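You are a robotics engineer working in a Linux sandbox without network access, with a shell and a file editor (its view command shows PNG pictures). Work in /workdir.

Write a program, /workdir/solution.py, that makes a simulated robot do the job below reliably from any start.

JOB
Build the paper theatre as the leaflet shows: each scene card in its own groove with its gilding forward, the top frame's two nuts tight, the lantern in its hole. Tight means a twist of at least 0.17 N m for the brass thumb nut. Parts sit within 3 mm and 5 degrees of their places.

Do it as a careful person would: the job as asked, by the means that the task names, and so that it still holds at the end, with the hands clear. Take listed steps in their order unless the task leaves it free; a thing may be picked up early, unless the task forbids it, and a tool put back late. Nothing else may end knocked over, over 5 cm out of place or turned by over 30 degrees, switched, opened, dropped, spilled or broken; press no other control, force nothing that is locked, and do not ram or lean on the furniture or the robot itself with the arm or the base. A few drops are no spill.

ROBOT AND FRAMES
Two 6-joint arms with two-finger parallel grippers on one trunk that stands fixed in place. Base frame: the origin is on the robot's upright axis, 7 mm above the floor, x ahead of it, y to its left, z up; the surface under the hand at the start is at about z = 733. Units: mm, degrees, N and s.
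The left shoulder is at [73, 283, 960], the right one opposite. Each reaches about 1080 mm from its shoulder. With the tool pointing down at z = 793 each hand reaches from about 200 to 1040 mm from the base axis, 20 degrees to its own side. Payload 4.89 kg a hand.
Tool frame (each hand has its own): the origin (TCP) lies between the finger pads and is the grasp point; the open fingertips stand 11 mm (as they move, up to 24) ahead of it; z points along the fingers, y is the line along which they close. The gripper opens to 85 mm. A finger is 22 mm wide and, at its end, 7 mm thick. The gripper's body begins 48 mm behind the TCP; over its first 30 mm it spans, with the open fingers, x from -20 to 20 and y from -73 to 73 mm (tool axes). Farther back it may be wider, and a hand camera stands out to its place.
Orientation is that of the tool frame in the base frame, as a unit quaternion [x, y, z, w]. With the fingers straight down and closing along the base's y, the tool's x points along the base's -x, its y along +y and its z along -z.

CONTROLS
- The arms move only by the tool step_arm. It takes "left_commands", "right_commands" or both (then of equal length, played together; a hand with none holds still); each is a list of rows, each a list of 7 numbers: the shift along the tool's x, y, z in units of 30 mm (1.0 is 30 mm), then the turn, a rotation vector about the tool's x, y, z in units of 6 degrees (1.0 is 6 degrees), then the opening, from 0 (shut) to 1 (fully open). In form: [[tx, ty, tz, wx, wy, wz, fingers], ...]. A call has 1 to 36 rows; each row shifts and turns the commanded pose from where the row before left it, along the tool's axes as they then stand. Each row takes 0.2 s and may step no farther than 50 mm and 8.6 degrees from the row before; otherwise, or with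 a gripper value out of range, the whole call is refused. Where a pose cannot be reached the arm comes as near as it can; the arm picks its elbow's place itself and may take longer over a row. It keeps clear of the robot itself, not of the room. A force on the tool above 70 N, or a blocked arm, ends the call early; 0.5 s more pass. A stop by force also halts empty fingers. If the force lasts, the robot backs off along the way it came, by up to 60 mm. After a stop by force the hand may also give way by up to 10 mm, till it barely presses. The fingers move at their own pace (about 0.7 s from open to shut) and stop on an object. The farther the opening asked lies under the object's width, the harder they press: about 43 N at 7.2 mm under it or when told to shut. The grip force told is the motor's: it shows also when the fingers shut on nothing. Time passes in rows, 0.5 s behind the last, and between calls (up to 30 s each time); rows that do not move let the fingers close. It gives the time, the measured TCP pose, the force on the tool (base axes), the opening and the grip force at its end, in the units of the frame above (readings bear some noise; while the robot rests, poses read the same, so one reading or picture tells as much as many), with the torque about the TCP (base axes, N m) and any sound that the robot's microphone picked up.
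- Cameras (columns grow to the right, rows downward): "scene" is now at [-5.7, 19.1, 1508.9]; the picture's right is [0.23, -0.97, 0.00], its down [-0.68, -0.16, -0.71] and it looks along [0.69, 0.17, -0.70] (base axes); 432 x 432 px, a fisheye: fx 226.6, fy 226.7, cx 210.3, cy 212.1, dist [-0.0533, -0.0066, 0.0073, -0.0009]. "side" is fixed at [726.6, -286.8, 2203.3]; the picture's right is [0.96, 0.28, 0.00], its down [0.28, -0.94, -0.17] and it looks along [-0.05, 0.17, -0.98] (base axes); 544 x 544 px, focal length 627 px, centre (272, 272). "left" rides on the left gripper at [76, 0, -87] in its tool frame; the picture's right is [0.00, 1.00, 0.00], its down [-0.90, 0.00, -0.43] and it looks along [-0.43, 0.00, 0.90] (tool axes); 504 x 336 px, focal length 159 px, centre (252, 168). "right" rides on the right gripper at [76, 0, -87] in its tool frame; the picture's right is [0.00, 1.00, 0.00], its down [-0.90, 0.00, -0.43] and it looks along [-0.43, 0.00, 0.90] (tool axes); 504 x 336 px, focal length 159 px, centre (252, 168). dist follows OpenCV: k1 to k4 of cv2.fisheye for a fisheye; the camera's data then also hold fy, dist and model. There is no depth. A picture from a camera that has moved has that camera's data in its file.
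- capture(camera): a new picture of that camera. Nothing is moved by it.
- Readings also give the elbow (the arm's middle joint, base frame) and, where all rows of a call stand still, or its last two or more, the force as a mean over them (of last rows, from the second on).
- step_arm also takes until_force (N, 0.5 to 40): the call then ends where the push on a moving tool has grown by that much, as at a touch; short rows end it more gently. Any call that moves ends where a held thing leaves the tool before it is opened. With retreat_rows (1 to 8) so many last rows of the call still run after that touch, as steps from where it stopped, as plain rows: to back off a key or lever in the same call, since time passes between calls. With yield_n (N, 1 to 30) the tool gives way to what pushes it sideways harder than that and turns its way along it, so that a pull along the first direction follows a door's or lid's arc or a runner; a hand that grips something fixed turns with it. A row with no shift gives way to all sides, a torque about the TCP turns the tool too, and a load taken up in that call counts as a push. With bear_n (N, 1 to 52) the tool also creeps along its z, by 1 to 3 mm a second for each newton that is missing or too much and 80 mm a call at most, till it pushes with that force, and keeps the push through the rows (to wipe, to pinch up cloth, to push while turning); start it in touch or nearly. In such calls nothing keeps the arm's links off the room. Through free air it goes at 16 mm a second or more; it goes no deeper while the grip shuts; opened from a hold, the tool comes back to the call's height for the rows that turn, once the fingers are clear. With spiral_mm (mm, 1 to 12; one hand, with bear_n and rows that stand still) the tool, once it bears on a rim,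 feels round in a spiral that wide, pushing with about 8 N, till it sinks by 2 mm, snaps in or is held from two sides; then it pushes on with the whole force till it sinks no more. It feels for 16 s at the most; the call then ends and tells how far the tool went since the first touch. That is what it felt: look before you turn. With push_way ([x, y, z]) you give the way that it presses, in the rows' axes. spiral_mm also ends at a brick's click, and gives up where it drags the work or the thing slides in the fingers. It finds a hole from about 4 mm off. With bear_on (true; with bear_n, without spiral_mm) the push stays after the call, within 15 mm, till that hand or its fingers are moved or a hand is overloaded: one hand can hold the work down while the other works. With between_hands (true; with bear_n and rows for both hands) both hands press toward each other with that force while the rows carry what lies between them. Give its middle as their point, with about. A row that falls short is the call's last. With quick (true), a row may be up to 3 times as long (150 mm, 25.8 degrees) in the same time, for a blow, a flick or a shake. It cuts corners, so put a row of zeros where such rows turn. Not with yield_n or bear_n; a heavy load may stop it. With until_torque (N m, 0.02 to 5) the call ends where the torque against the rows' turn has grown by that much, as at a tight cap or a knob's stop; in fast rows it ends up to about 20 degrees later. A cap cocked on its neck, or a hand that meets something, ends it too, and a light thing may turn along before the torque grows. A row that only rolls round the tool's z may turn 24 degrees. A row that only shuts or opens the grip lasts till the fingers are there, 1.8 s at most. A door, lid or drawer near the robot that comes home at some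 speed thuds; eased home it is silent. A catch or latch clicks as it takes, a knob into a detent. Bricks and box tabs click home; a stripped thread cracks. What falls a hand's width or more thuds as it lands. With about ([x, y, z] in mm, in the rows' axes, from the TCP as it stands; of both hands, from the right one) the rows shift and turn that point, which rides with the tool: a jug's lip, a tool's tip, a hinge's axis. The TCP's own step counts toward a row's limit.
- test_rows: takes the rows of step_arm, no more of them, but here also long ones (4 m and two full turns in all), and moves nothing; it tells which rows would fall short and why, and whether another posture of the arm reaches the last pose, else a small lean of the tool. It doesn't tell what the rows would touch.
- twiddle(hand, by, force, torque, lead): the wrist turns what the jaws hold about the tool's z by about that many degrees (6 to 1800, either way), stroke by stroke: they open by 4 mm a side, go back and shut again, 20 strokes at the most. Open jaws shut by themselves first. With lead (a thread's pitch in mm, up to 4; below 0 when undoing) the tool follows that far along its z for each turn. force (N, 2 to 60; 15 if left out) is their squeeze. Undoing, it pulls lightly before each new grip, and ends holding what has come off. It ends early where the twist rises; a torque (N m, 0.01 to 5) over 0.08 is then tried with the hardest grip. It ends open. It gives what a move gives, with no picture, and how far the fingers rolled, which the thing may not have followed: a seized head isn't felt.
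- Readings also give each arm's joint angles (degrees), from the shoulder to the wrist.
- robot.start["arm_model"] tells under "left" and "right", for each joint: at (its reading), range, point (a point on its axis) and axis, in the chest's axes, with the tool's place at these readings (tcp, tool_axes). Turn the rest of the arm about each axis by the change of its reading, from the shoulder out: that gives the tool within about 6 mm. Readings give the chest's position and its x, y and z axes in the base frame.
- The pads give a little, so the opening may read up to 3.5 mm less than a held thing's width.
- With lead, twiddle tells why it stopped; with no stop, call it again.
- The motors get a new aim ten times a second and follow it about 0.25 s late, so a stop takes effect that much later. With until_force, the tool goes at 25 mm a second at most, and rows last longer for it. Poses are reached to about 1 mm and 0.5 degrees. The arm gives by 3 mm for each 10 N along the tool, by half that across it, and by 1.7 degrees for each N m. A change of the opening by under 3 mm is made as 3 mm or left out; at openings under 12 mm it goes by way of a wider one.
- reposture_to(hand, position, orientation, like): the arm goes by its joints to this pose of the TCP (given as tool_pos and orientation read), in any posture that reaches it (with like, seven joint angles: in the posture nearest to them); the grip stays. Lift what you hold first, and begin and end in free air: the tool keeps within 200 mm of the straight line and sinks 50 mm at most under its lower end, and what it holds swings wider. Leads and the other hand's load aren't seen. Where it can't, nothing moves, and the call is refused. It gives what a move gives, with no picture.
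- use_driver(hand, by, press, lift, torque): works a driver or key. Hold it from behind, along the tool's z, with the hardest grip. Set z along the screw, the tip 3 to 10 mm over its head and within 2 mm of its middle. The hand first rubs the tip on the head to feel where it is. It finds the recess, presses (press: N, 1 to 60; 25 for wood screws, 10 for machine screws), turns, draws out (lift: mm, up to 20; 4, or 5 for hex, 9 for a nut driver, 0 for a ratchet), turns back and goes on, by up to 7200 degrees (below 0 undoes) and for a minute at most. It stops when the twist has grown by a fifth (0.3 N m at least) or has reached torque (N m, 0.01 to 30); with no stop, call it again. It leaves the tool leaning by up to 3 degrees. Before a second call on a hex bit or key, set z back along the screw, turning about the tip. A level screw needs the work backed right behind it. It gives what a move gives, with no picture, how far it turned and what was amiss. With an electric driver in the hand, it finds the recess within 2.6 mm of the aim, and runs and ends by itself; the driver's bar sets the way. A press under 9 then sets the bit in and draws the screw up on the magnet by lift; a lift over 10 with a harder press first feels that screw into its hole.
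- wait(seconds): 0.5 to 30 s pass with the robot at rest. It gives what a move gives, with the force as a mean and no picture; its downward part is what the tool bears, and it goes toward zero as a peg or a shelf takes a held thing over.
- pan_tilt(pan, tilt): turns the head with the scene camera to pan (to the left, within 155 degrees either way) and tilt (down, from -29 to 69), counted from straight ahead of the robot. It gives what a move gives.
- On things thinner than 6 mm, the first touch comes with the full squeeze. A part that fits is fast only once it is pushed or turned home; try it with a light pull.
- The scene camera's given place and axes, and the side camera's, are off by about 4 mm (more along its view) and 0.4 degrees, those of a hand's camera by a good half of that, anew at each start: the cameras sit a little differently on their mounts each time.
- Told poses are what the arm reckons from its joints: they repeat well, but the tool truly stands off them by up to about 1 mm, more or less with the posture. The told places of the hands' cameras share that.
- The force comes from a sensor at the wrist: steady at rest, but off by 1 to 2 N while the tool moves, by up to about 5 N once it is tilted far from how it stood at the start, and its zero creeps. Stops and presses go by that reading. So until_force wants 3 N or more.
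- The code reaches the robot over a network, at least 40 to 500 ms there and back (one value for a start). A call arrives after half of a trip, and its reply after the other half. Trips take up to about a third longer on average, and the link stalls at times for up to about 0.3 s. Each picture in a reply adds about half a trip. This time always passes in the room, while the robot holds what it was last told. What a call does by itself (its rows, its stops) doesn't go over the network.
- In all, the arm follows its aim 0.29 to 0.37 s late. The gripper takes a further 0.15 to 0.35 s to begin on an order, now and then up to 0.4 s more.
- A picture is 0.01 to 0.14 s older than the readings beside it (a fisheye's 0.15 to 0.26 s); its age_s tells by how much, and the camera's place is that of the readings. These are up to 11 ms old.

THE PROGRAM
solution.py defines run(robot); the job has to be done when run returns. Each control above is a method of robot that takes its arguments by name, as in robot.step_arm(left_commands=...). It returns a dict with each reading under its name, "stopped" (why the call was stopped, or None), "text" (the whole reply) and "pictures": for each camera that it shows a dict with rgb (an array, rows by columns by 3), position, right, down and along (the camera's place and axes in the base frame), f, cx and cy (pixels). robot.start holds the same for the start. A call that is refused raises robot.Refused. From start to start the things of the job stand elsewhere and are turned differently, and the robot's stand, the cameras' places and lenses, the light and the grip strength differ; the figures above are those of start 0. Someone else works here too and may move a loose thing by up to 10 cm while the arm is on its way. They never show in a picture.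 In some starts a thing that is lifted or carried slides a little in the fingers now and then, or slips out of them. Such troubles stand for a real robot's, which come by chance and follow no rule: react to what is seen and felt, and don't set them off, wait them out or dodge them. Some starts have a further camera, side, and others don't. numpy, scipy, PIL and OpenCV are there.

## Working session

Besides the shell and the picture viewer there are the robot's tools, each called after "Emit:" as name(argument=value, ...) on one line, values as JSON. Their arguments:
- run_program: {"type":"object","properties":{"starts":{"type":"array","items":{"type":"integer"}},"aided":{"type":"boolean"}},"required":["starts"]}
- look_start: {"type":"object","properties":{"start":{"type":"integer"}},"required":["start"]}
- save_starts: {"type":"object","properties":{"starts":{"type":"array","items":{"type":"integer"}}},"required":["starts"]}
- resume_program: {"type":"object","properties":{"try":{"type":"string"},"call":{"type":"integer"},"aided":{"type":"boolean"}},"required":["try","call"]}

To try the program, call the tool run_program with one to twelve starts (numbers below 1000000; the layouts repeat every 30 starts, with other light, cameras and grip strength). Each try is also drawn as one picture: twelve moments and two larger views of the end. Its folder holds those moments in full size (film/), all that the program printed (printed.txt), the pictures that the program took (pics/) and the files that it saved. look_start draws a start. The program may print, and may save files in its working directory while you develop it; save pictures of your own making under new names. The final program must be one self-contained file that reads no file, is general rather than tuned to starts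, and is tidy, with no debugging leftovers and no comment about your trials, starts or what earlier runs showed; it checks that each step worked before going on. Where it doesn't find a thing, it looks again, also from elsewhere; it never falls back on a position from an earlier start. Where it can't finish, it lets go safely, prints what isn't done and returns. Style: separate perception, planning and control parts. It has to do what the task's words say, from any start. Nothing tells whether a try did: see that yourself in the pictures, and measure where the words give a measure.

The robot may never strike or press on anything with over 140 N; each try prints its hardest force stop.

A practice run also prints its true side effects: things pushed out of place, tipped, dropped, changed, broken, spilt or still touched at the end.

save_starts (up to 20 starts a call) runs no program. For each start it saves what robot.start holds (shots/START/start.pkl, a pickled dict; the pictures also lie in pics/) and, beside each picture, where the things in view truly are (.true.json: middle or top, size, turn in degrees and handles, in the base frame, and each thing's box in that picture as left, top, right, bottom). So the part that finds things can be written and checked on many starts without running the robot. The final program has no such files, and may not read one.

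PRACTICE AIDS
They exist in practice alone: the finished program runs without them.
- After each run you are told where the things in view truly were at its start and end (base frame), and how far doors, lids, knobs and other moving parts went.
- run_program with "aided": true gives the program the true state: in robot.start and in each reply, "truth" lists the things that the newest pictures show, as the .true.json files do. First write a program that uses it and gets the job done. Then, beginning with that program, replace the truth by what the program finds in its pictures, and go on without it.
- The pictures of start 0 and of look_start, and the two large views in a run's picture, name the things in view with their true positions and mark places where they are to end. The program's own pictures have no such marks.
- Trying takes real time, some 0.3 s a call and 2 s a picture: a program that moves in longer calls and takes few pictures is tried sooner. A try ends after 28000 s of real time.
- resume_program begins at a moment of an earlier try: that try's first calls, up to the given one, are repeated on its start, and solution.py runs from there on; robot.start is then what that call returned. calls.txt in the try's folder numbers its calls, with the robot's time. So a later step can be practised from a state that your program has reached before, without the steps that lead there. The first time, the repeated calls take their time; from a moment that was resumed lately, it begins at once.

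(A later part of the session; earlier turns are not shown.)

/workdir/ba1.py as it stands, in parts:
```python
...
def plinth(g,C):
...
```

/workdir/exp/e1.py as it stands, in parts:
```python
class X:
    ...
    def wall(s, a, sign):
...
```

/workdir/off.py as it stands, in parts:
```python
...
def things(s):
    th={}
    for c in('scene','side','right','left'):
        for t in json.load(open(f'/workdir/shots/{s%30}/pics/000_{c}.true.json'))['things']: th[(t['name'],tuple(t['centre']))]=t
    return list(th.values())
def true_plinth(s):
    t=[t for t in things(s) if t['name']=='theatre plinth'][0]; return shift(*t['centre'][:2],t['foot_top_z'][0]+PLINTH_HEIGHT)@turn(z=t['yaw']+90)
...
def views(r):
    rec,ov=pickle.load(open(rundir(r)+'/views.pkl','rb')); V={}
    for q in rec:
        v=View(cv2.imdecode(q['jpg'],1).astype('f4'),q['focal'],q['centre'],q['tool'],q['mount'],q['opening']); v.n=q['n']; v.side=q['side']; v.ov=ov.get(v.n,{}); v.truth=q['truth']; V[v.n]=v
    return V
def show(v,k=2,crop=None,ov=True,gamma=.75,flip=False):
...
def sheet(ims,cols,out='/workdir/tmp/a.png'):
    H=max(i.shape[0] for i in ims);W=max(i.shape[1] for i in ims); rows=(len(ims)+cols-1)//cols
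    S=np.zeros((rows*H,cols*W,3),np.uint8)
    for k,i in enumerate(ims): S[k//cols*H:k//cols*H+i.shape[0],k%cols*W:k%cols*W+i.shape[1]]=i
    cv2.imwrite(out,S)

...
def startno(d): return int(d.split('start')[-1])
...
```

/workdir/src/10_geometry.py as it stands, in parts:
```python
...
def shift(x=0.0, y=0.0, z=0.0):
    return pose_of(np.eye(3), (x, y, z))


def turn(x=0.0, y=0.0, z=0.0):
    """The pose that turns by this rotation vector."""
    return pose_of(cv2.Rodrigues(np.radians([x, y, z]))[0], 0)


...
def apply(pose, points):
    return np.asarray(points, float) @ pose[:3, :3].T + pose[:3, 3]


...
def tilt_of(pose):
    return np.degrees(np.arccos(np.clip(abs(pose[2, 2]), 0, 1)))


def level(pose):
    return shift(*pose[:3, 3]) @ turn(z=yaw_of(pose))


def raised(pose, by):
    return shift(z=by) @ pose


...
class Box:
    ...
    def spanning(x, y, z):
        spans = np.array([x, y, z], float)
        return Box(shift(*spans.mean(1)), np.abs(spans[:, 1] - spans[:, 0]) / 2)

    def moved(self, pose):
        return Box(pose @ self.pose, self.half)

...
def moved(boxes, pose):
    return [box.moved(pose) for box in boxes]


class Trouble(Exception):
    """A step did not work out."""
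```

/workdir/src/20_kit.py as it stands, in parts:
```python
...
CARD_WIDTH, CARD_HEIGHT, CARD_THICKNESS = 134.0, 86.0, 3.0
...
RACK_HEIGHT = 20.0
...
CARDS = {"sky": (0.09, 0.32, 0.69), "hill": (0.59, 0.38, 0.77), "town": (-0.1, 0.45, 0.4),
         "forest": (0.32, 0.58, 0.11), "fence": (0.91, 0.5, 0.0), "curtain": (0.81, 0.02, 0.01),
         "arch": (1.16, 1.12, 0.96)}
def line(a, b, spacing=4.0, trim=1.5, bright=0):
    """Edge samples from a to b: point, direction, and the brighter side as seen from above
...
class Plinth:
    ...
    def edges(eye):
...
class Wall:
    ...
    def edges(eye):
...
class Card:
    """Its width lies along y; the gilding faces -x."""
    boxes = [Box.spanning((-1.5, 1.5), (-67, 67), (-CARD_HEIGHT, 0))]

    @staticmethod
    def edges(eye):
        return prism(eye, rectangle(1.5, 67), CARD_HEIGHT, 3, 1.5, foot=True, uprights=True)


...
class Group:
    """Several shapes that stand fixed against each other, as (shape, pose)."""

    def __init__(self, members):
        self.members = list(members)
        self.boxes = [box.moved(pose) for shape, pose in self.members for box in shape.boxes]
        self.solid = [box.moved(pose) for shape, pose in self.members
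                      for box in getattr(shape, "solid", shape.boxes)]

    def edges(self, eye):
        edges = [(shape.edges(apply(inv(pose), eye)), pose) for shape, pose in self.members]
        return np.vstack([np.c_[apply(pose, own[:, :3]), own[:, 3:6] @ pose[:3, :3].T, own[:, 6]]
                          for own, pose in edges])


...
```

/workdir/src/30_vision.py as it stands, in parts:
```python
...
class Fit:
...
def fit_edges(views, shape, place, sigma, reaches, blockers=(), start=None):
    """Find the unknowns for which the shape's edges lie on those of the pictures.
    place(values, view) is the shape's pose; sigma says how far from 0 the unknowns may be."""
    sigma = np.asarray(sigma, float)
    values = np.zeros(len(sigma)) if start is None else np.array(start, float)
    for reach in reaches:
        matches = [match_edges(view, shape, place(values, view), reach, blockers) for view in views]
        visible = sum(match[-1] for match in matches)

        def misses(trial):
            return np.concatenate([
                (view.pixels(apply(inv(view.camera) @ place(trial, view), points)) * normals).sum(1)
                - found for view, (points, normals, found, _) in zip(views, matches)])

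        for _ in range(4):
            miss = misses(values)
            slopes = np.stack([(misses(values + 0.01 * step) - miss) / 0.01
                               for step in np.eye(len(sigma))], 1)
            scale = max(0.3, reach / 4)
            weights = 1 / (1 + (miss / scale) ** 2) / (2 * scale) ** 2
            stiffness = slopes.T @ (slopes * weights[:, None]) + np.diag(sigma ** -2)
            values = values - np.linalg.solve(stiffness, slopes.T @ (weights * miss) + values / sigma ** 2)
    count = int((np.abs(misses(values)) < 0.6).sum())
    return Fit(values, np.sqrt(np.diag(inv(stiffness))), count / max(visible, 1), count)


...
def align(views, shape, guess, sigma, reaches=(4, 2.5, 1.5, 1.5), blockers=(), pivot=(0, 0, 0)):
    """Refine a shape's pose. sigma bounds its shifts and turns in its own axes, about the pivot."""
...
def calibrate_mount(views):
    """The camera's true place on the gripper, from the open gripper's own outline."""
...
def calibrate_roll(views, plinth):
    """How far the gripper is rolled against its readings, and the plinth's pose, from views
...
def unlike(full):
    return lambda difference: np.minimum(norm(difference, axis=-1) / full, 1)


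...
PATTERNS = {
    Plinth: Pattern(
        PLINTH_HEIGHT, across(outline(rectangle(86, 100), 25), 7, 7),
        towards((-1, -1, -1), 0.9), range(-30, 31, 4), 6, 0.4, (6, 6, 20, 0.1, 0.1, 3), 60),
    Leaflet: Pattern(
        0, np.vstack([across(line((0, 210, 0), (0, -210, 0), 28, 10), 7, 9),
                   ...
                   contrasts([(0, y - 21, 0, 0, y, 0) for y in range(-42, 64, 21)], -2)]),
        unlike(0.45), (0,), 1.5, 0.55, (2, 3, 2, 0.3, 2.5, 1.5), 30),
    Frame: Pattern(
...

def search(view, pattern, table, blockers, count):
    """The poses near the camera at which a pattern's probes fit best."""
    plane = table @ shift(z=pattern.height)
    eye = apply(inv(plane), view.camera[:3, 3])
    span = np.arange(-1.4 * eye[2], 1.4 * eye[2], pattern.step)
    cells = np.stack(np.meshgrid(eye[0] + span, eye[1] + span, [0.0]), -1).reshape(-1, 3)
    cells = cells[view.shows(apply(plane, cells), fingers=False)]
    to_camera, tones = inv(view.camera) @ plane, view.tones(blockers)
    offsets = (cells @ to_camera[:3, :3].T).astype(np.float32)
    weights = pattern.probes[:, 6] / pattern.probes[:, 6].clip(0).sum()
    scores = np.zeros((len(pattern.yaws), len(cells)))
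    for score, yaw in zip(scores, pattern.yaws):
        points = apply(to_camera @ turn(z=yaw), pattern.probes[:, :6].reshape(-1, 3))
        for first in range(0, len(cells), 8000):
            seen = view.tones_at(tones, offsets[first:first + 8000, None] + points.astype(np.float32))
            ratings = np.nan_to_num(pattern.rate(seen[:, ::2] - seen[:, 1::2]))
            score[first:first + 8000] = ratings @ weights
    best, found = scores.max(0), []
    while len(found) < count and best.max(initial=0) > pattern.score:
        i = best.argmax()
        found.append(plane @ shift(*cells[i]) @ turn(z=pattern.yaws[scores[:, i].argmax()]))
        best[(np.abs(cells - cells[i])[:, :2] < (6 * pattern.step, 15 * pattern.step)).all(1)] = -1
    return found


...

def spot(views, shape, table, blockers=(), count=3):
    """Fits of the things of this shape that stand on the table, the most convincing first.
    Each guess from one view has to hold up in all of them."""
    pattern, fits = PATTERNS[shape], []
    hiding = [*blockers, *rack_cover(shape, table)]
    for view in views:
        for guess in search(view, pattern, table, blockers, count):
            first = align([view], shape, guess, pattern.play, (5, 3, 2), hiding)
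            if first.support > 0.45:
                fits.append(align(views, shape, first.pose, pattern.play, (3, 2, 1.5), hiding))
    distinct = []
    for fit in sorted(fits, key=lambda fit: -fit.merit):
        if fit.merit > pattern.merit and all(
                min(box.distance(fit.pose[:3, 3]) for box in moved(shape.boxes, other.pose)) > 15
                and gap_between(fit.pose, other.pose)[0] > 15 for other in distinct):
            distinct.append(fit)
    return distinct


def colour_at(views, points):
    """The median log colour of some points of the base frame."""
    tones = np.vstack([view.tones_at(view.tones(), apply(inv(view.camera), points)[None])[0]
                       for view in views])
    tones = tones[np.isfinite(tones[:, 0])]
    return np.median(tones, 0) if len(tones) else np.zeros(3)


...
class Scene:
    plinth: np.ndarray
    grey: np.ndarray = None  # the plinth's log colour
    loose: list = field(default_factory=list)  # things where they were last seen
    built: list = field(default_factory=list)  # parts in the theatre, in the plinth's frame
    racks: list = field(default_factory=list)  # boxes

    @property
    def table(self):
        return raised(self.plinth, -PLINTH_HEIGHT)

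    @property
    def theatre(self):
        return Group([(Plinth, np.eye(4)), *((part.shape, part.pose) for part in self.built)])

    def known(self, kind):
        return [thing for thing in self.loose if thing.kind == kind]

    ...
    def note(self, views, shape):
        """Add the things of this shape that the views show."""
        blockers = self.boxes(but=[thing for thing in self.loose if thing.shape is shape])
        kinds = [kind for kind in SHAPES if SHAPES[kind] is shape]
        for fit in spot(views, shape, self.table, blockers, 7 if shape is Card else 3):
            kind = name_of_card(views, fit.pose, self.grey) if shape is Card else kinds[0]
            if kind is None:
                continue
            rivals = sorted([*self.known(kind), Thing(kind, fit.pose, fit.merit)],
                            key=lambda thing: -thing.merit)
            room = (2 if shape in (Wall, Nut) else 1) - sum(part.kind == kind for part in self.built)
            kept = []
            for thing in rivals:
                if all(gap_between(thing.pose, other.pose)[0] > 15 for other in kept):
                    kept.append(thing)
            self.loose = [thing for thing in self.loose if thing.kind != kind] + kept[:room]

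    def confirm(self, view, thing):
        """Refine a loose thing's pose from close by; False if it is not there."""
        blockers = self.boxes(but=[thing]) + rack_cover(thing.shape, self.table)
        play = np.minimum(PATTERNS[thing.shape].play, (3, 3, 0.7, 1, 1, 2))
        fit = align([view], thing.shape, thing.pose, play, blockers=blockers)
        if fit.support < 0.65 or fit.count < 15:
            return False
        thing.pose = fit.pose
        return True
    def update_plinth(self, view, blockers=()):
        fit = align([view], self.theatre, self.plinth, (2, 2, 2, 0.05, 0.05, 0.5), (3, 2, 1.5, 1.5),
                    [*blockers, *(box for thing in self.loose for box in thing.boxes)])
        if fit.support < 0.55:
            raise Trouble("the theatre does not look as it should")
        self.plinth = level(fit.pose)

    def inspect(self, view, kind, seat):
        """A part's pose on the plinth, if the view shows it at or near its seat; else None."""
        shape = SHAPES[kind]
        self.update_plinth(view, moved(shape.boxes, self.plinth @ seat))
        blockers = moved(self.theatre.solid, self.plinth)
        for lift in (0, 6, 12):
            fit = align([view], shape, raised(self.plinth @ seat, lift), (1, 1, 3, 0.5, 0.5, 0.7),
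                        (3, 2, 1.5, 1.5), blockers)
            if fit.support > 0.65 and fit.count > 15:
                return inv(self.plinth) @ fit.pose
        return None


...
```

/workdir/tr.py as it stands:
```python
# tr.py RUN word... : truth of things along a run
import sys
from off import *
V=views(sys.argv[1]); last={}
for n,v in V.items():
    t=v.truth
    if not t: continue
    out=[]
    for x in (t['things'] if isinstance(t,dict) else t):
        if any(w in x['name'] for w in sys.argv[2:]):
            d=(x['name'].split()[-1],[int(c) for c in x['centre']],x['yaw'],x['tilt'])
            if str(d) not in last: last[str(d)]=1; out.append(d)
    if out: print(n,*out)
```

```bash
cd /workdir && echo S2; awk '/STATE 182/,0' runs/017_start2/log.txt | grep -vE '^ +(File|job|self|_run|raise|snapshot|\^)|^Traceback' | tail -22 | cut -c1-170; echo S3; grep -E 'SEATED|Group' runs/017_start3/log.txt | tail -14 | cut -c1-170; echo S4; grep -E '^#(12[0-2]|42[0-1]|47[0-9]) |GONE|PLAN (arch|hill|nut)|SEATED nut' runs/017_start4/log.txt | cut -c1-330; echo S5;  awk '/STATE 236/,0' runs/017_start5/log.txt | head -32 | cut -c1-170; python3 tr.py 017_start5 curtain | head; python3 tr.py 017_start4 hill arch nut | head -40
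```

```text
S2
#203 t=438.1 right step_arm n=4  p=[732.  -80.9 943. ] w=2.9 F=[ 0.1  0.  -0.3] M=[ 0.   -0.01  0.02]  
#204 t=439.9 right step_arm n=4  p=[731.7 -81.1 942.5] w=2.9 F=[ 0.2 -0.1 -0.4] M=[0.01 0.02 0.04]  
#205 t=441.8 right step_arm n=4  p=[732.5 -80.1 942.6] w=2.9 F=[ 0.1 -0.1 -0.6] M=[0.01 0.   0.01]  
#206 t=444.8 right step_arm n=10 {'until_force': 4} p=[732.5 -80.1 932.3] w=2.9 F=[0.  0.  0.1] M=[0.   0.   0.03]  
#207 t=449.8 right step_arm n=20 {'until_force': 6} p=[732.  -80.7 854.3] w=2.9 F=[0.3 1.2 0. ] M=[0.05 0.03 0.05]  
#208 t=451.7 right step_arm n=7 {'until_force': 4} p=[732.5 -80.7 853.3] w=2.9 F=[-0.1 -0.1  0.6] M=[0.15 0.02 0.02] stopped in row 5 (right hand): TOUCH 
#209 t=453.7 right step_arm n=5 {'bear_n': 5} p=[732.4 -81.  853.1] w=2.9 F=[-0.1 -0.7  3.7] M=[0.24 0.06 0.03]  
#210 t=456.6 right step_arm n=5  p=[732.1 -80.8 853.4] w=12.8 F=[-1.5 -0.4  0.1] M=[0.06 0.04 0.  ]  
#211 t=458.6 right step_arm n=5  p=[732.2 -81.3 880.4] w=12.8 F=[-0.4 -0.3 -0.5] M=[ 0.03 -0.06  0.01]  
#212 t=462.8 right step_arm n=16  p=[763.4 -93.4 910.8] w=12.8 F=[-0.3  0.2 -0.2] M=[-0.04 -0.06  0.04]  
   fit Group views=[213] x=[ 0.25  1.04  0.09 -0.    0.06 -0.11] sd=[0.07 0.08 0.13 0.05 0.04 0.05] sup=0.75 n=543
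   fit Card views=[213] x=[ 0.03  0.24  0.97  0.03 -0.29  0.07] sd=[0.33 0.52 1.11 0.48 0.25 0.2 ] sup=0.51 n=67
   fit Card views=[213] x=[-0.92  0.14 -0.53  0.02 -0.42  0.09] sd=[0.33 0.51 1.06 0.48 0.24 0.2 ] sup=0.64 n=84
   fit Card views=[213] x=[ 0.61  0.09 -0.51  0.04 -0.3   0.1 ] sd=[0.44 0.7  1.44 0.48 0.2  0.21] sup=0.60 n=82
SEATED forest None
    ~~~~^^^^^^^
    ~~~~~~~~~~~~^^^^^^
                                       ~^^^^^^^^^^^^^^^
    ~~~~~~~~^^^^^^^^^^^^^^^^^^^^^^^^^^^^^^^^^^^^^^^^^^^^^^^^^^^^^^^^^^^^^^^^^^^^^^^^^^^^^^^^^^^^^^^^^^^^
<run_path>.Trouble: the forest is not in its place

cpu 13.87
S3
   fit Group views=[234] x=[-0.17 -0.58  1.06  0.01  0.05  0.01] sd=[0.07 0.08 0.12 0.05 0.04 0.05] sup=0.90 n=655
SEATED fence [-0.24 -0.34  0.86 -0.04 -0.22 -0.28]
   fit Group views=[249] x=[-0.14 -0.26 -1.12  0.    0.03 -0.1 ] sd=[0.09 0.1  0.28 0.05 0.05 0.06] sup=0.89 n=766
   fit Group views=[251] x=[-0.14  0.24  0.62  0.02  0.01 -0.03] sd=[0.09 0.11 0.31 0.05 0.05 0.07] sup=0.87 n=623
   fit Group views=[265] x=[ 0.28  0.25  0.35 -0.01  0.03  0.16] sd=[0.08 0.08 0.13 0.05 0.04 0.05] sup=0.91 n=610
SEATED curtain [ 0.32 -0.18  0.56 -0.01 -0.65 -0.13]
   fit Group views=[280] x=[-0.02 -0.21 -0.64 -0.01  0.01 -0.05] sd=[0.09 0.09 0.24 0.05 0.04 0.06] sup=0.89 n=886
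   fit Group views=[282] x=[-0.02  0.17  0.28  0.01  0.01 -0.11] sd=[0.1  0.11 0.29 0.05 0.05 0.07] sup=0.84 n=659
   fit Group views=[296] x=[ 0.31  0.07  0.78 -0.01  0.02  0.12] sd=[0.09 0.09 0.15 0.05 0.05 0.06] sup=0.86 n=540
SEATED arch [ 0.27 -0.58  1.51 -0.06 -0.45 -0.13]
   fit Group views=[312] x=[-0.41 -0.69 -0.79  0.   -0.    0.22] sd=[0.18 0.68 0.32 0.05 0.05 0.13] sup=0.57 n=215
   fit Group views=[314] x=[-0.1  -0.2  -0.05  0.   -0.   -0.03] sd=[0.19 0.69 0.32 0.05 0.05 0.13] sup=0.61 n=228
   fit Group views=[328] x=[ 0.66  0.57  0.03 -0.    0.02 -0.14] sd=[0.07 0.21 0.23 0.05 0.04 0.07] sup=0.48 n=335
    p = _insp(self, view, kind, seat, *a, **k); log('SEATED', kind, None if p is None else six_of(inv(seat) @ p)); return p
S4
PLAN hill [-47.02 234.    74.03  -0.04   0.06  -0.32] left grasp [-0.   15.   15.51] pick -85.18 put -90.01 lean 0.0 -0.2
#120 t=249.1 left step_arm n=5  p=[573.2 211.2 848.3] w=2.9 F=[ 0.3 -0.2  0.3] M=[0.03 0.08 0.01]  
#121 t=250.8 left step_arm n=6  p=[572.7 211.5 877.8] w=0.0 F=[ 0.3 -0.1 -0.5] M=[0.   0.04 0.  ] stopped in row 6 (left hand): the held thing left the tool 
#122 t=254.5 left step_arm n=14  p=[691.  -37.4 982.7] w=0.0 F=[0.4 0.2 0.1] M=[-0.03  0.05  0.01]  
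PLAN hill [-47.11 234.14  73.11  -0.08  -0.08  -0.27] left grasp [-0.   15.   15.51] pick -85.14 put -90.01 lean 0.0 -0.18
PLAN arch [-90.29 234.4   73.92  -0.11  -1.24  -0.31] right grasp [-0.   15.   15.51] pick -85.22 put -90.01 lean 0.0 0.13
GONE arch 289
PLAN arch [-90.47 233.85  73.53  -0.05  -1.03  -0.23] right grasp [-0.   15.   15.51] pick -85.14 put -90.01 lean 0.0 0.13
GONE arch 299
PLAN arch [-90.8  233.9   74.26  -0.01  -1.46  -0.16] right grasp [-0.   15.   15.51] pick -85.07 put -90.01 lean 0.0 0.13
GONE arch 309
PLAN arch [-90.65 234.01  73.87   0.06  -1.32  -0.33] right grasp [-0.   15.   15.51] pick -85.24 put -90.01 lean 0.0 0.13
PLAN nut [148.76  87.34  -4.58  -0.    -0.    -0.33] left grasp [ 0.    0.   14.26] pick -130.27 put 0.0 lean 0.0 3.12
SEATED nut [-0.06 -0.5   0.46  0.02 -0.03 -0.  ]
PLAN nut [  6.43 496.62  -4.35   0.    -0.01  -0.33] left grasp [-0.    0.   14.26] pick 4.73 put -0.0 lean 0.0 3.47
#420 t=879.5 left step_arm n=7  p=[606.2 461.8 798.9] w=0.0 F=[0.4 0.1 0. ] M=[-0.01  0.08 -0.02] stopped in row 7 (left hand): the held thing left the tool 
#421 t=884.0 left step_arm n=18  p=[654.9  29.5 909.9] w=0.0 F=[ 0.7 -0.1  0.5] M=[ 0.02  0.11 -0.01]  
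PLAN nut [  6.   497.23  -4.25   0.     0.     0.  ] left grasp [-0.    0.   14.26] pick 5.07 put -0.0 lean 0.0 3.47
SEATED nut [ 0.02 -0.26  0.9   0.04  0.05 -0.  ]
#470 t=1070.0 right twiddle n=0 {'by': 720, 'lead': 1.0, 'torque': 0.22} p=[ 666.8 -118.4  886.5] w=37.7 F=[0.4 0.4 1.1] M=[-0.06  0.04  0.  ]  fingers rolled: 720.0 | strokes: 5
#471 t=1071.3 right step_arm n=2  p=[ 667.8 -117.7  886.3] w=37.7 F=[0.5 0.6 0.5] M=[-0.07  0.07  0.01]  
#472 t=1101.6 right twiddle n=0 {'by': 360, 'lead': 1.0, 'torque': 0.22} p=[ 666.9 -118.   885.3] w=37.7 F=[0.5 0.1 1.3] M=[-0.01  0.09  0.01]  fingers rolled: 360.0 | strokes: 3
#473 t=1103.3 right step_arm n=4  p=[ 667.2 -118.1  915.6] w=37.7 F=[0.6 0.2 0.2] M=[-0.01  0.06 -0.02]  
#474 t=1105.0 right step_arm n=26  p=[ 667.8 -119.   915.5] w=37.7 F=[0.4 1.4 1.1] M=[-0.19  0.06 -0.01]  right hand out of reach, approached as far as the arm can: row 4 (row 4: joint 6 at its end (1 is at the shoulder); short by 1.0 mm and 3.0 degrees)
S5
STATE 236 ('fit_card', 'curtain')
#237 t=447.2 left step_arm n=5  p=[740.   26.2 922.4] w=85.2 F=[ 0.2  0.  -0.4] M=[0.   0.03 0.  ]  
#238 t=448.7 left step_arm n=4  p=[674.1  28.4 952.6] w=85.2 F=[ 0.5 -0.4 -0.1] M=[0.08 0.05 0.  ]  
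#240 t=450.3 left step_arm n=4  p=[716.   56.5 922.3] w=85.2 F=[-0.1 -0.3  0.6] M=[ 0.04 -0.01  0.01]  
   spot Card [239, 241] [624.77 264.09] 133; [ 575.29 -190.42] 49;
PLAN curtain [-127.72 -221.58   73.75   -0.01    0.81   -0.09] right grasp [ -0.   -15.    15.51] pick 88.02 put 90.37 lean 0.0 -0.08
#242 t=453.4 right step_arm n=5  p=[ 430.3 -520.8 1061.4] w=21.9 F=[-0.3  0.7  0.5] M=[-0.11 -0.04  0.02]  
#243 t=457.7 left step_arm n=18  p=[ 432.3  520.3 1066.1] w=85.2 F=[ 0.1 -0.7 -0.7] M=[0.11 0.01 0.  ]  
#244 t=461.6 right step_arm n=16  p=[ 574.  -205.7  896.8] w=21.9 F=[-0.2  0.6  0.6] M=[-0.06 -0.01  0.01]  
   fit Card views=[245] x=[-0.83 -2.27  0.1  -0.01 -0.33  0.24] sd=[0.11 2.04 0.69 0.3  0.4  0.15] sup=0.67 n=76
#246 t=462.9 right step_arm n=2  p=[ 573.6 -207.7  868.5] w=21.9 F=[-0.4  0.6  1. ] M=[-0.08 -0.05  0.01]  
#247 t=464.4 right step_arm n=4  p=[ 574.9 -206.7  868.7] w=21.9 F=[-0.4  0.2  0.4] M=[-0.01 -0.04  0.03]  
#248 t=465.9 right step_arm n=4  p=[ 573.5 -207.8  869.1] w=21.9 F=[-0.5  0.6  0.2] M=[-0.06 -0.06  0.  ]  
#249 t=467.4 right step_arm n=4  p=[ 573.4 -207.8  869. ] w=21.9 F=[-0.6  0.2  0.3] M=[-0.01 -0.07  0.02]  
#250 t=468.9 right step_arm n=4  p=[ 574.6 -208.   868.2] w=21.9 F=[-0.3  0.5  1.5] M=[-0.05 -0.02  0.03]  
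#251 t=470.4 right step_arm n=4  p=[ 573.5 -207.6  868.9] w=21.9 F=[-0.4  0.5  0.7] M=[-0.04 -0.04  0.02]  
#252 t=471.9 right step_arm n=4  p=[ 573.5 -207.6  869. ] w=21.9 F=[-0.5  0.1  0.3] M=[-0.01 -0.05  0.02]  
#253 t=474.0 right step_arm n=7 {'until_force': 5} p=[ 573.6 -207.6  851.6] w=21.9 F=[-0.3  0.2  0.7] M=[-0.02 -0.04  0.03]  
#254 t=476.3 right step_arm n=5  p=[ 573.5 -207.6  851.6] w=2.7 F=[-0.6  0.   0.7] M=[0.03 0.02 0.  ]  
#255 t=478.4 right step_arm n=7  p=[ 573.9 -207.3  881.5] w=2.7 F=[-0.3  0.1 -0.5] M=[ 0.   -0.02  0.01]  
#256 t=481.9 right step_arm n=14  p=[695.1  36.9 985.9] w=2.7 F=[-0.8  0.1  0.3] M=[ 0.01 -0.11  0.  ]  
   fit Card views=[257] x=[ 2.51 -0.   -0.72  0.1   0.39 -0.06] sd=[1.47 0.18 1.94 0.25 1.15 0.2 ] sup=0.50 n=29
INHAND Card 257 None
   fit Group views=[257] x=[-0.19 -0.5  -0.09 -0.01  0.01 -0.01] sd=[0.08 0.1  0.27 0.05 0.04 0.06] sup=0.87 n=791
#258 t=484.1 right step_arm n=6  p=[693.8  11.8 962. ] w=2.7 F=[0.  1.3 0.5] M=[-0.19  0.03  0.02]  
   fit Group views=[259] x=[-0.23  0.08  0.29 -0.02  0.01  0.  ] sd=[0.09 0.12 0.31 0.05 0.05 0.07] sup=0.85 n=594
#260 t=485.8 right step_arm n=4  p=[694.1  11.8 956.2] w=2.7 F=[-0.3  0.7  0.7] M=[-0.08 -0.03  0.01]  
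#261 t=487.3 right step_arm n=4  p=[693.2  13.2 956.1] w=2.7 F=[-0.5  0.3  0.5] M=[-0.03 -0.05 -0.01]  
#262 t=488.8 right step_arm n=4  p=[693.8  10.6 956. ] w=2.7 F=[-0.6  0.6  0.6] M=[-0.08 -0.06  0.02]  
#263 t=490.3 right step_arm n=4  p=[693.2  12.6 955.5] w=2.7 F=[-0.4  0.6  0.4] M=[-0.08 -0.03  0.03]  
#264 t=491.8 right step_arm n=4  p=[694.1  12.2 956.2] w=2.7 F=[-0.8  0.6  0. ] M=[-0.06 -0.1   0.01]  
#265 t=493.3 right step_arm n=4  p=[693.1  11.5 955.6] w=2.7 F=[-0.5  0.5  0.4] M=[-0.06 -0.05  0.01]  
3 ('card', [573, -204, 794], -92.0, 1)
257 ('card', [695, 41, 928], -92.0, 1)
259 ('card', [694, 16, 904], -92.0, 1)
269 ('card', [694, 42, 926], -92.0, 1)
271 ('card', [693, 15, 903], -92.0, 0)
281 ('card', [694, 40, 925], -92.0, 0)
283 ('card', [693, 16, 904], -92.0, 0)
293 ('card', [694, 40, 926], -92.0, 0)
295 ('card', [694, 16, 904], -92.0, 0)
305 ('card', [694, 40, 927], -91.0, 0)
3 ('card', [574, 197, 790], -85.0, 0) ('card', [533, 194, 790], -85.0, 2) ('nut', [606, 462, 749], -169.0, 0) ('nut', [784, 69, 749], 166.0, 0)
143 ('card', [693, -52, 925], -85.0, 0)
145 ('card', [691, -28, 900], -85.0, 0)
159 ('card', [692, -27, 803], -85.0, 0)
191 ('card', [691, -27, 803], -85.0, 0)
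331 ('card', [615, -61, 923], -85.0, 0)
333 ('card', [612, -36, 899], -85.0, 1)
347 ('card', [613, -35, 803], -85.0, 0)
393 ('nut', [666, -94, 890], -58.0, 0)
395 ('nut', [668, -119, 885], -58.0, 0)
407 ('card', [613, -36, 803], -85.0, 0) ('nut', [669, -119, 870], -59.0, 0)
422 ('nut', [606, 463, 749], -167.0, 0)
442 ('nut', [653, 31, 889], -167.0, 0)
444 ('nut', [653, 56, 885], -167.0, 0)
456 ('nut', [652, 57, 870], -166.0, 0) ('nut', [669, -118, 870], -59.0, 0)
```

```bash
cd /workdir && python3 -c "
from off import *
ims=[]
for r,n,c in (('017_start2',213,(150,30,360,200)),('017_start3',312,(150,30,360,200)),('017_start3',328,(150,30,360,200)),('017_start4',289,(130,60,340,230)),('017_start5',245,(150,60,360,230)),('017_start5',257,(150,60,360,230))):
    ims.append(show(views(r)[n],3,c))
sheet(ims,3)
"; grep -E 'spot Card|views=\[(289|299|309|319)\]' runs/017_start4/log.txt | cut -c1-200;  grep -E 'spot Card' runs/017_start5/log.txt | cut -c1-200
```

```text
   spot Card [6, 8, 10] [ 611.61 -270.71] 327; [ 536.16 -277.47] 218; [ 573.84 -274.21] 193;
   spot Card [15, 17, 19] [574.37 196.41] 298; [612.2  199.64] 264; [532.46 193.09] 244; [494.61 190.06] 228; [ 606.08 -206.87] 77;
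   spot Card [126, 128] [612.03 199.44] 216; [574.27 196.54] 200; [532.44 192.77] 162; [494.7  189.73] 162;
   fit Card views=[289] x=[ 0.61 -0.02 -0.01 -0.01  0.81 -1.3 ] sd=[0.12 0.66 0.7  0.3  0.39 0.15] sup=0.62 n=70
   spot Card [293, 295] [532.32 192.52] 170;
   fit Card views=[299] x=[ 0.27 -1.98 -0.03 -0.03 -0.09 -1.58] sd=[0.13 0.66 0.7  0.3  0.47 0.18] sup=0.53 n=59
   spot Card [303, 305] [531.99 192.55] 162;
   fit Card views=[309] x=[ 1.05  0.36 -0.1  -0.    0.51 -1.43] sd=[0.12 0.64 0.69 0.3  0.4  0.15] sup=0.63 n=72
   spot Card [313, 315] [532.13 192.67] 164;
   fit Card views=[319] x=[ 0.93  1.67  0.04 -0.01  0.14 -1.48] sd=[0.16 0.58 0.65 0.29 0.43 0.16] sup=0.69 n=48
   spot Card [6, 8, 10] [ 649.74 -206.97] 284; [ 611.89 -205.81] 186; [ 710.65 -215.5 ] 86;
   spot Card [15, 17, 19] [666.91 263.16] 276; [704.7  262.22] 230; [587.03 265.77] 227; [624.68 264.54] 218;
   spot Card [239, 241] [624.77 264.09] 133; [ 575.29 -190.42] 49;
```

View /workdir/tmp/a.png

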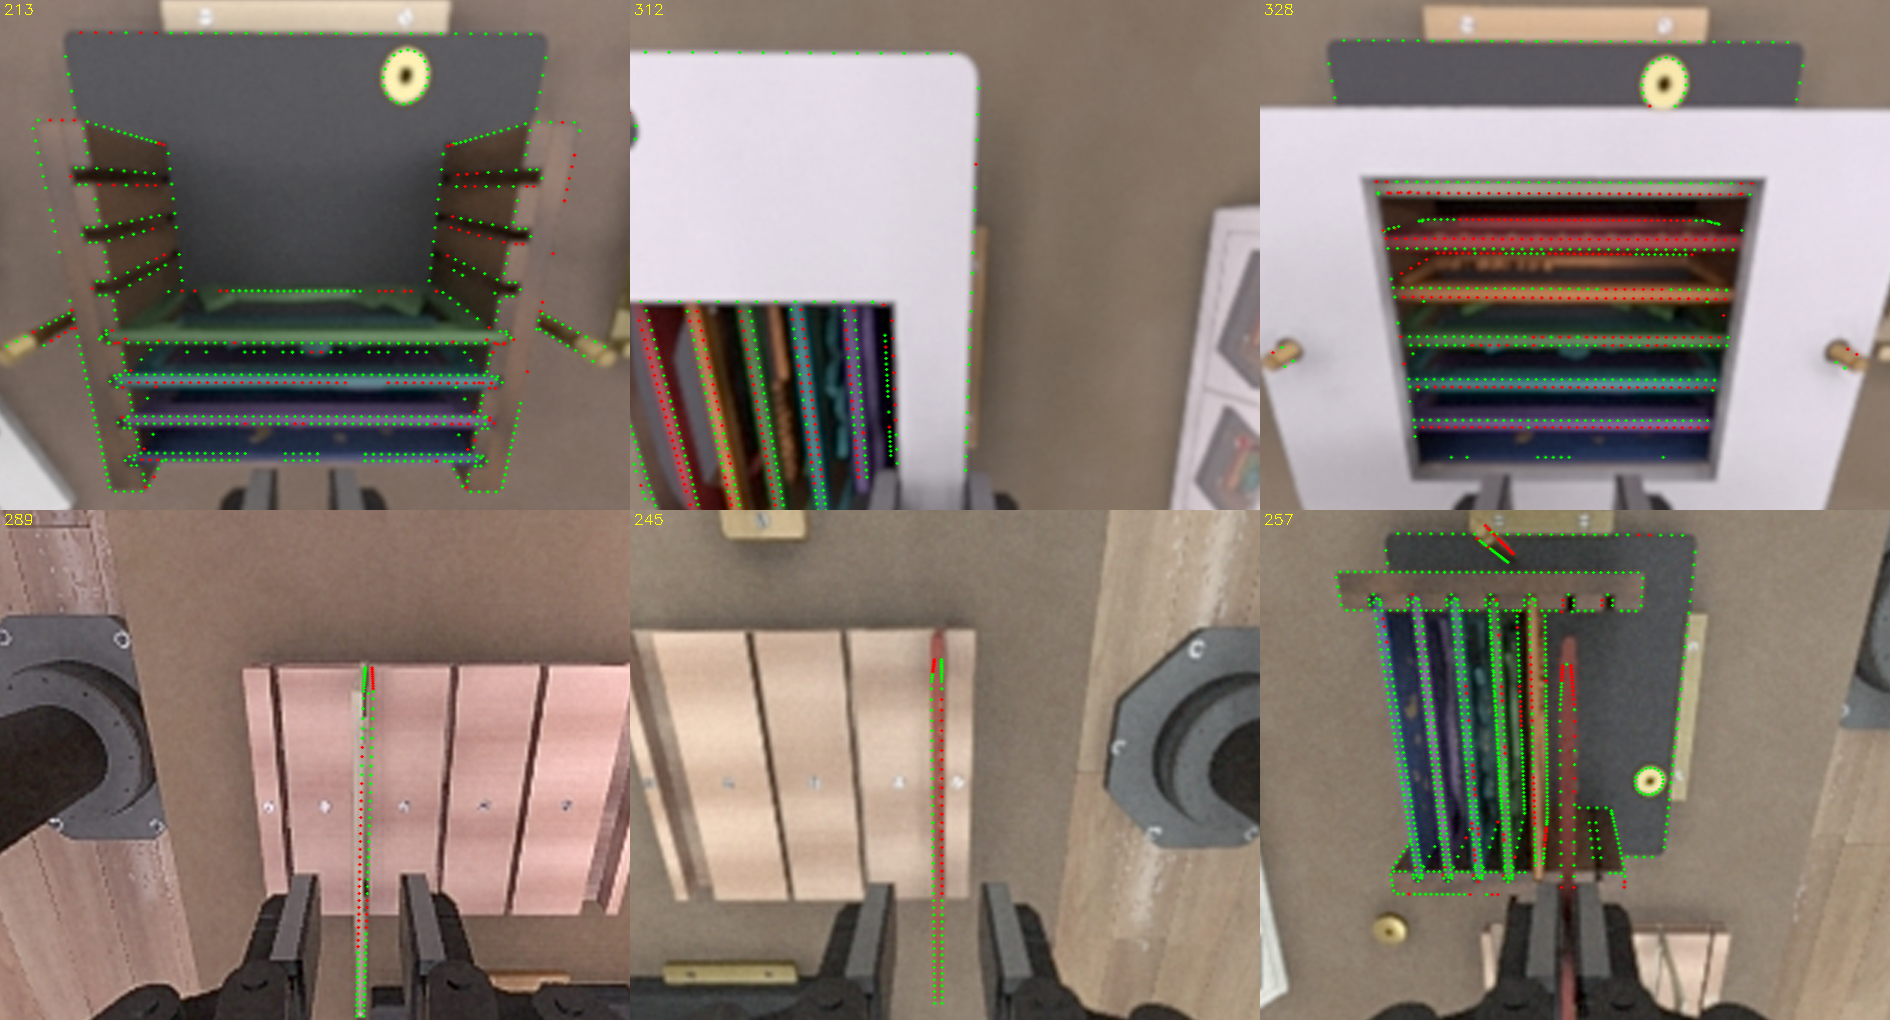

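```bash
cd /workdir && python3 - <<'E'
def sub(p,*pairs):
    s=open(p).read()
    for a,b in pairs:
        assert s.count(a)==1,(p,a,s.count(a))
        s=s.replace(a,b)
    open(p,'w').write(s)
sub('src/20_kit.py',
('''    """Several shapes that stand fixed against each other, as (shape, pose)."""''',
 '''    """Several shapes that stand fixed against each other, as (shape, pose). Cards have play in
    their grooves, so they only hide edges and add none."""'''),
('''        edges = [(shape.edges(apply(inv(pose), eye)), pose) for shape, pose in self.members]''',
 '''        edges = [(shape.edges(apply(inv(pose), eye)), pose)
                 for shape, pose in self.members if shape is not Card]'''),
('''    boxes = [Box.spanning((-1.5, 1.5), (-67, 67), (-CARD_HEIGHT, 0))]
''','''    boxes = [Box.spanning((-1.5, 1.5), (-67, 67), (-CARD_HEIGHT, 0))]
    leeway = 1.0  # pixels; blur makes the thin top look wider
'''))
sub('src/30_vision.py',
("(np.abs(misses(values)) < 0.6)",'(np.abs(misses(values)) < getattr(shape, "leeway", 0.6))'),
('''def search(view, pattern, table, blockers, count):
    """The poses near the camera at which a pattern's probes fit best."""''','''def search(view, pattern, table, blockers, count, rows=()):
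    """The poses near the camera at which a pattern's probes fit best. If points are given as
    rows, only the lines through them along the table's x are searched."""'''),
('''    cells = np.stack(np.meshgrid(eye[0] + span, eye[1] + span, [0.0]), -1).reshape(-1, 3)
''','''    lines = apply(inv(plane), rows)[:, 1] if len(rows) else eye[1] + span
    cells = np.stack(np.meshgrid(eye[0] + span, lines, [0.0]), -1).reshape(-1, 3)
'''),
("unlike(0.45), (0,), 1.5, 0.55, (2, 3, 2, 0.3, 2.5, 1.5), 30)","unlike(0.45), (0,), 1.5, 0.25, (2, 0.6, 0.7, 0.2, 2.5, 0.5), 30)"),
("def spot(views, shape, table, blockers=(), count=3):","def spot(views, shape, table, blockers=(), count=3, rows=()):"),
("search(view, pattern, table, blockers, count):\n            first","search(view, pattern, table, blockers, count, rows):\n            first"),
('''    racks: list = field(default_factory=list)  # boxes
''','''    rows: list = field(default_factory=list)  # a point of each rack's middle line
    racks: list = field(default_factory=list)  # boxes
'''),
('''        for fit in spot(views, shape, self.table, blockers, 7 if shape is Card else 3):
''','''        count, rows = (7, self.rows) if shape is Card else (3, ())
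        for fit in spot(views, shape, self.table, blockers, count, rows):
'''),
('''            self.loose = [thing for thing in self.loose if thing.kind != kind] + kept[:room]
''','''            self.loose = [thing for thing in self.loose if thing.kind != kind] + kept[:room]
        if shape is Wall and not self.built:
            self.rows = [wall.pose[:3, 3] for wall in self.known("wall")]

    def note_racks(self):
        for thing in self.loose:
            if thing.shape in (Card, Wall):
                foot = raised(level(thing.pose), -PATTERNS[thing.shape].height)
                self.racks.append(Box.spanning((-24, 24), (-70, 70), (0, RACK_HEIGHT)).moved(foot))
'''),
('''        if fit.support < 0.55:
            raise Trouble("the theatre does not look as it should")
        self.plinth = level(fit.pose)
''','''        if fit.support > 0.55 and fit.count > 40:
            self.plinth = level(fit.pose)
'''),
('''        for lift in (0, 6, 12):
            fit = align([view], shape, raised(self.plinth @ seat, lift), (1, 1, 3, 0.5, 0.5, 0.7),
                        (3, 2, 1.5, 1.5), blockers)
            if fit.support > 0.65 and fit.count > 15:
                return inv(self.plinth) @ fit.pose
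        return None
''','''        fit = max((align([view], shape, raised(self.plinth @ seat, lift), (1, 1, 3, 0.5, 0.5, 0.7),
                         (3, 2, 1.5, 1.5), blockers) for lift in (0, 6, 12)), key=lambda fit: fit.merit)
        return inv(self.plinth) @ fit.pose if fit.support > 0.55 and fit.count > 15 else None
'''))
E
cat > t4.py <<'E'
# offline: survey on stored views, errors against truth
import sys
from off import *
def survey(d):
    V=views(os.path.basename(d)); s=startno(d); P0=true_plinth(s); sc=None; vs=list(V.values())
    for h in('right','left'):
        a=[v for v in vs if v.side==h and v.n<24 and v.opening>80 and v.n>4 and tilt_of(v.tool)<5][:4]
        if d.split('/')[-1].startswith('010'): a=a[:3]
        m=calibrate_mount(a)
        for v in a: v.mount=m
        P=spot(a[:1],Plinth,shift(z=735))[0].pose
        r,P=calibrate_roll(a,P)
        for v in a: v.tool=v.tool@turn(z=r)
        sc=sc or Scene(level(P)); sc.plinth=level(P)
        sc.grey=colour_at(a,apply(P,line((-40,0,0),(60,0,0),8)[:,:3]))
        for shape in (Wall,Card): sc.note(a,shape)
    out=[]
    T={t['name'].split()[0]:t for t in things(s)}
    for k in CARDS:
        th=sc.known(k)
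        if not th: out.append(f'{k} MISSING'); continue
        e=(apply(th[0].pose,(0,0,-43))-T[k]['centre'])@sc.plinth[:3,:3]
        out.append(f'{k} {th[0].merit:.0f}({e[0]:.1f},{e[1]:.1f})')
    print(os.path.basename(d),*out,flush=True)
for a in sys.argv[1:]:
    for d in sorted(glob.glob(f'runs/{a}*')): survey(d)
E
time python3 t4.py 010 011 012 017
```

```text
010_start11 sky 310(1.0,-0.8) hill 294(-0.4,0.0) town 228(-0.0,-0.2) forest 176(-0.3,-1.0) fence 272(0.7,-0.1) curtain 210(0.4,0.6) arch 180(-0.4,0.6)
010_start14 sky 342(0.5,0.3) hill 316(0.5,0.3) town 105(0.5,-0.8) forest 212(-0.5,0.5) fence 264(2.1,0.4) curtain 222(-0.2,0.7) arch 124(-1.3,-0.6)
010_start16 sky 328(-0.2,-0.3) hill 294(-0.7,0.2) town 181(-0.8,0.5) forest 197(-0.0,-0.1) fence 288(0.5,0.2) curtain 219(-0.2,-0.5) arch 189(0.2,0.3)
010_start2 sky 336(-0.9,-0.2) hill 296(-0.8,0.2) town 186(-0.6,0.4) forest 238(-1.3,0.4) fence 282(0.3,0.5) curtain 214(-1.2,-0.5) arch 174(-0.8,0.8)
010_start21 sky 298(0.5,-0.1) hill 296(-0.2,-0.6) town 178(-0.0,0.1) forest 198(0.6,-0.8) fence 272(-0.5,0.3) curtain 180(-0.3,-0.8) arch 220(-0.3,-0.4)
010_start26 sky 298(0.8,1.1) hill 290(0.3,-0.6) town 228(0.8,-0.8) forest 184(0.1,0.7) fence 280(1.6,-0.2) curtain 178(0.2,0.1) arch 194(-0.4,-0.4)
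010_start29 sky 342(0.4,0.2) hill 296(0.5,-0.2) town 228(-0.5,0.4) forest 196(0.2,-0.1) fence 278(1.0,0.1) curtain 225(-0.3,0.7) arch 170(0.4,0.5)
010_start8 sky 322(0.3,0.1) hill 296(0.4,-0.4) town 135(0.3,0.1) forest 162(0.3,0.6) fence 294(0.5,0.3) curtain 218(-0.1,0.9) arch 216(0.1,-0.4)
011_start0 sky 342(0.1,-0.4) hill 296(-0.1,0.8) town 105(0.7,-0.2) forest 198(0.2,-0.6) fence 260(-0.0,0.2) curtain 216(0.4,-0.9) arch 246(-0.2,0.5)
012_start1 sky 342(0.0,0.2) hill 294(0.5,0.3) town 220(0.4,0.0) forest 204(-0.1,-0.7) fence 282(0.7,0.0) curtain 221(0.2,-1.0) arch 244(0.2,0.3)
017_start2 sky 338(-1.0,-0.0) hill 294(-0.8,0.1) town 224(-0.9,0.6) forest 174(-0.9,0.4) fence 296(2.4,0.7) curtain 180(-1.0,-0.3) arch 244(-1.0,0.7)
017_start3 sky 340(0.9,-0.4) hill 296(-0.5,-0.0) town 178(-0.7,0.2) forest 168(-0.4,-0.8) fence 268(0.6,0.2) curtain 185(-0.5,-0.8) arch 244(-0.6,-0.1)
017_start4 sky 338(-1.5,0.5) hill 298(0.3,-0.6) town 228(-0.5,0.1) forest 206(-1.3,1.0) fence 286(0.2,-0.3) curtain 224(-1.1,0.7) arch 250(0.3,-0.9)
017_start5 sky 298(-0.3,-1.0) hill 296(1.0,0.3) town 228(0.9,-0.2) forest 200(-0.2,-0.9) fence 276(1.9,0.2) curtain 115(0.4,-0.0) arch 221(0.9,-0.4)
real	0m55.269s
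user	0m57.392s
sys	0m2.803s
```

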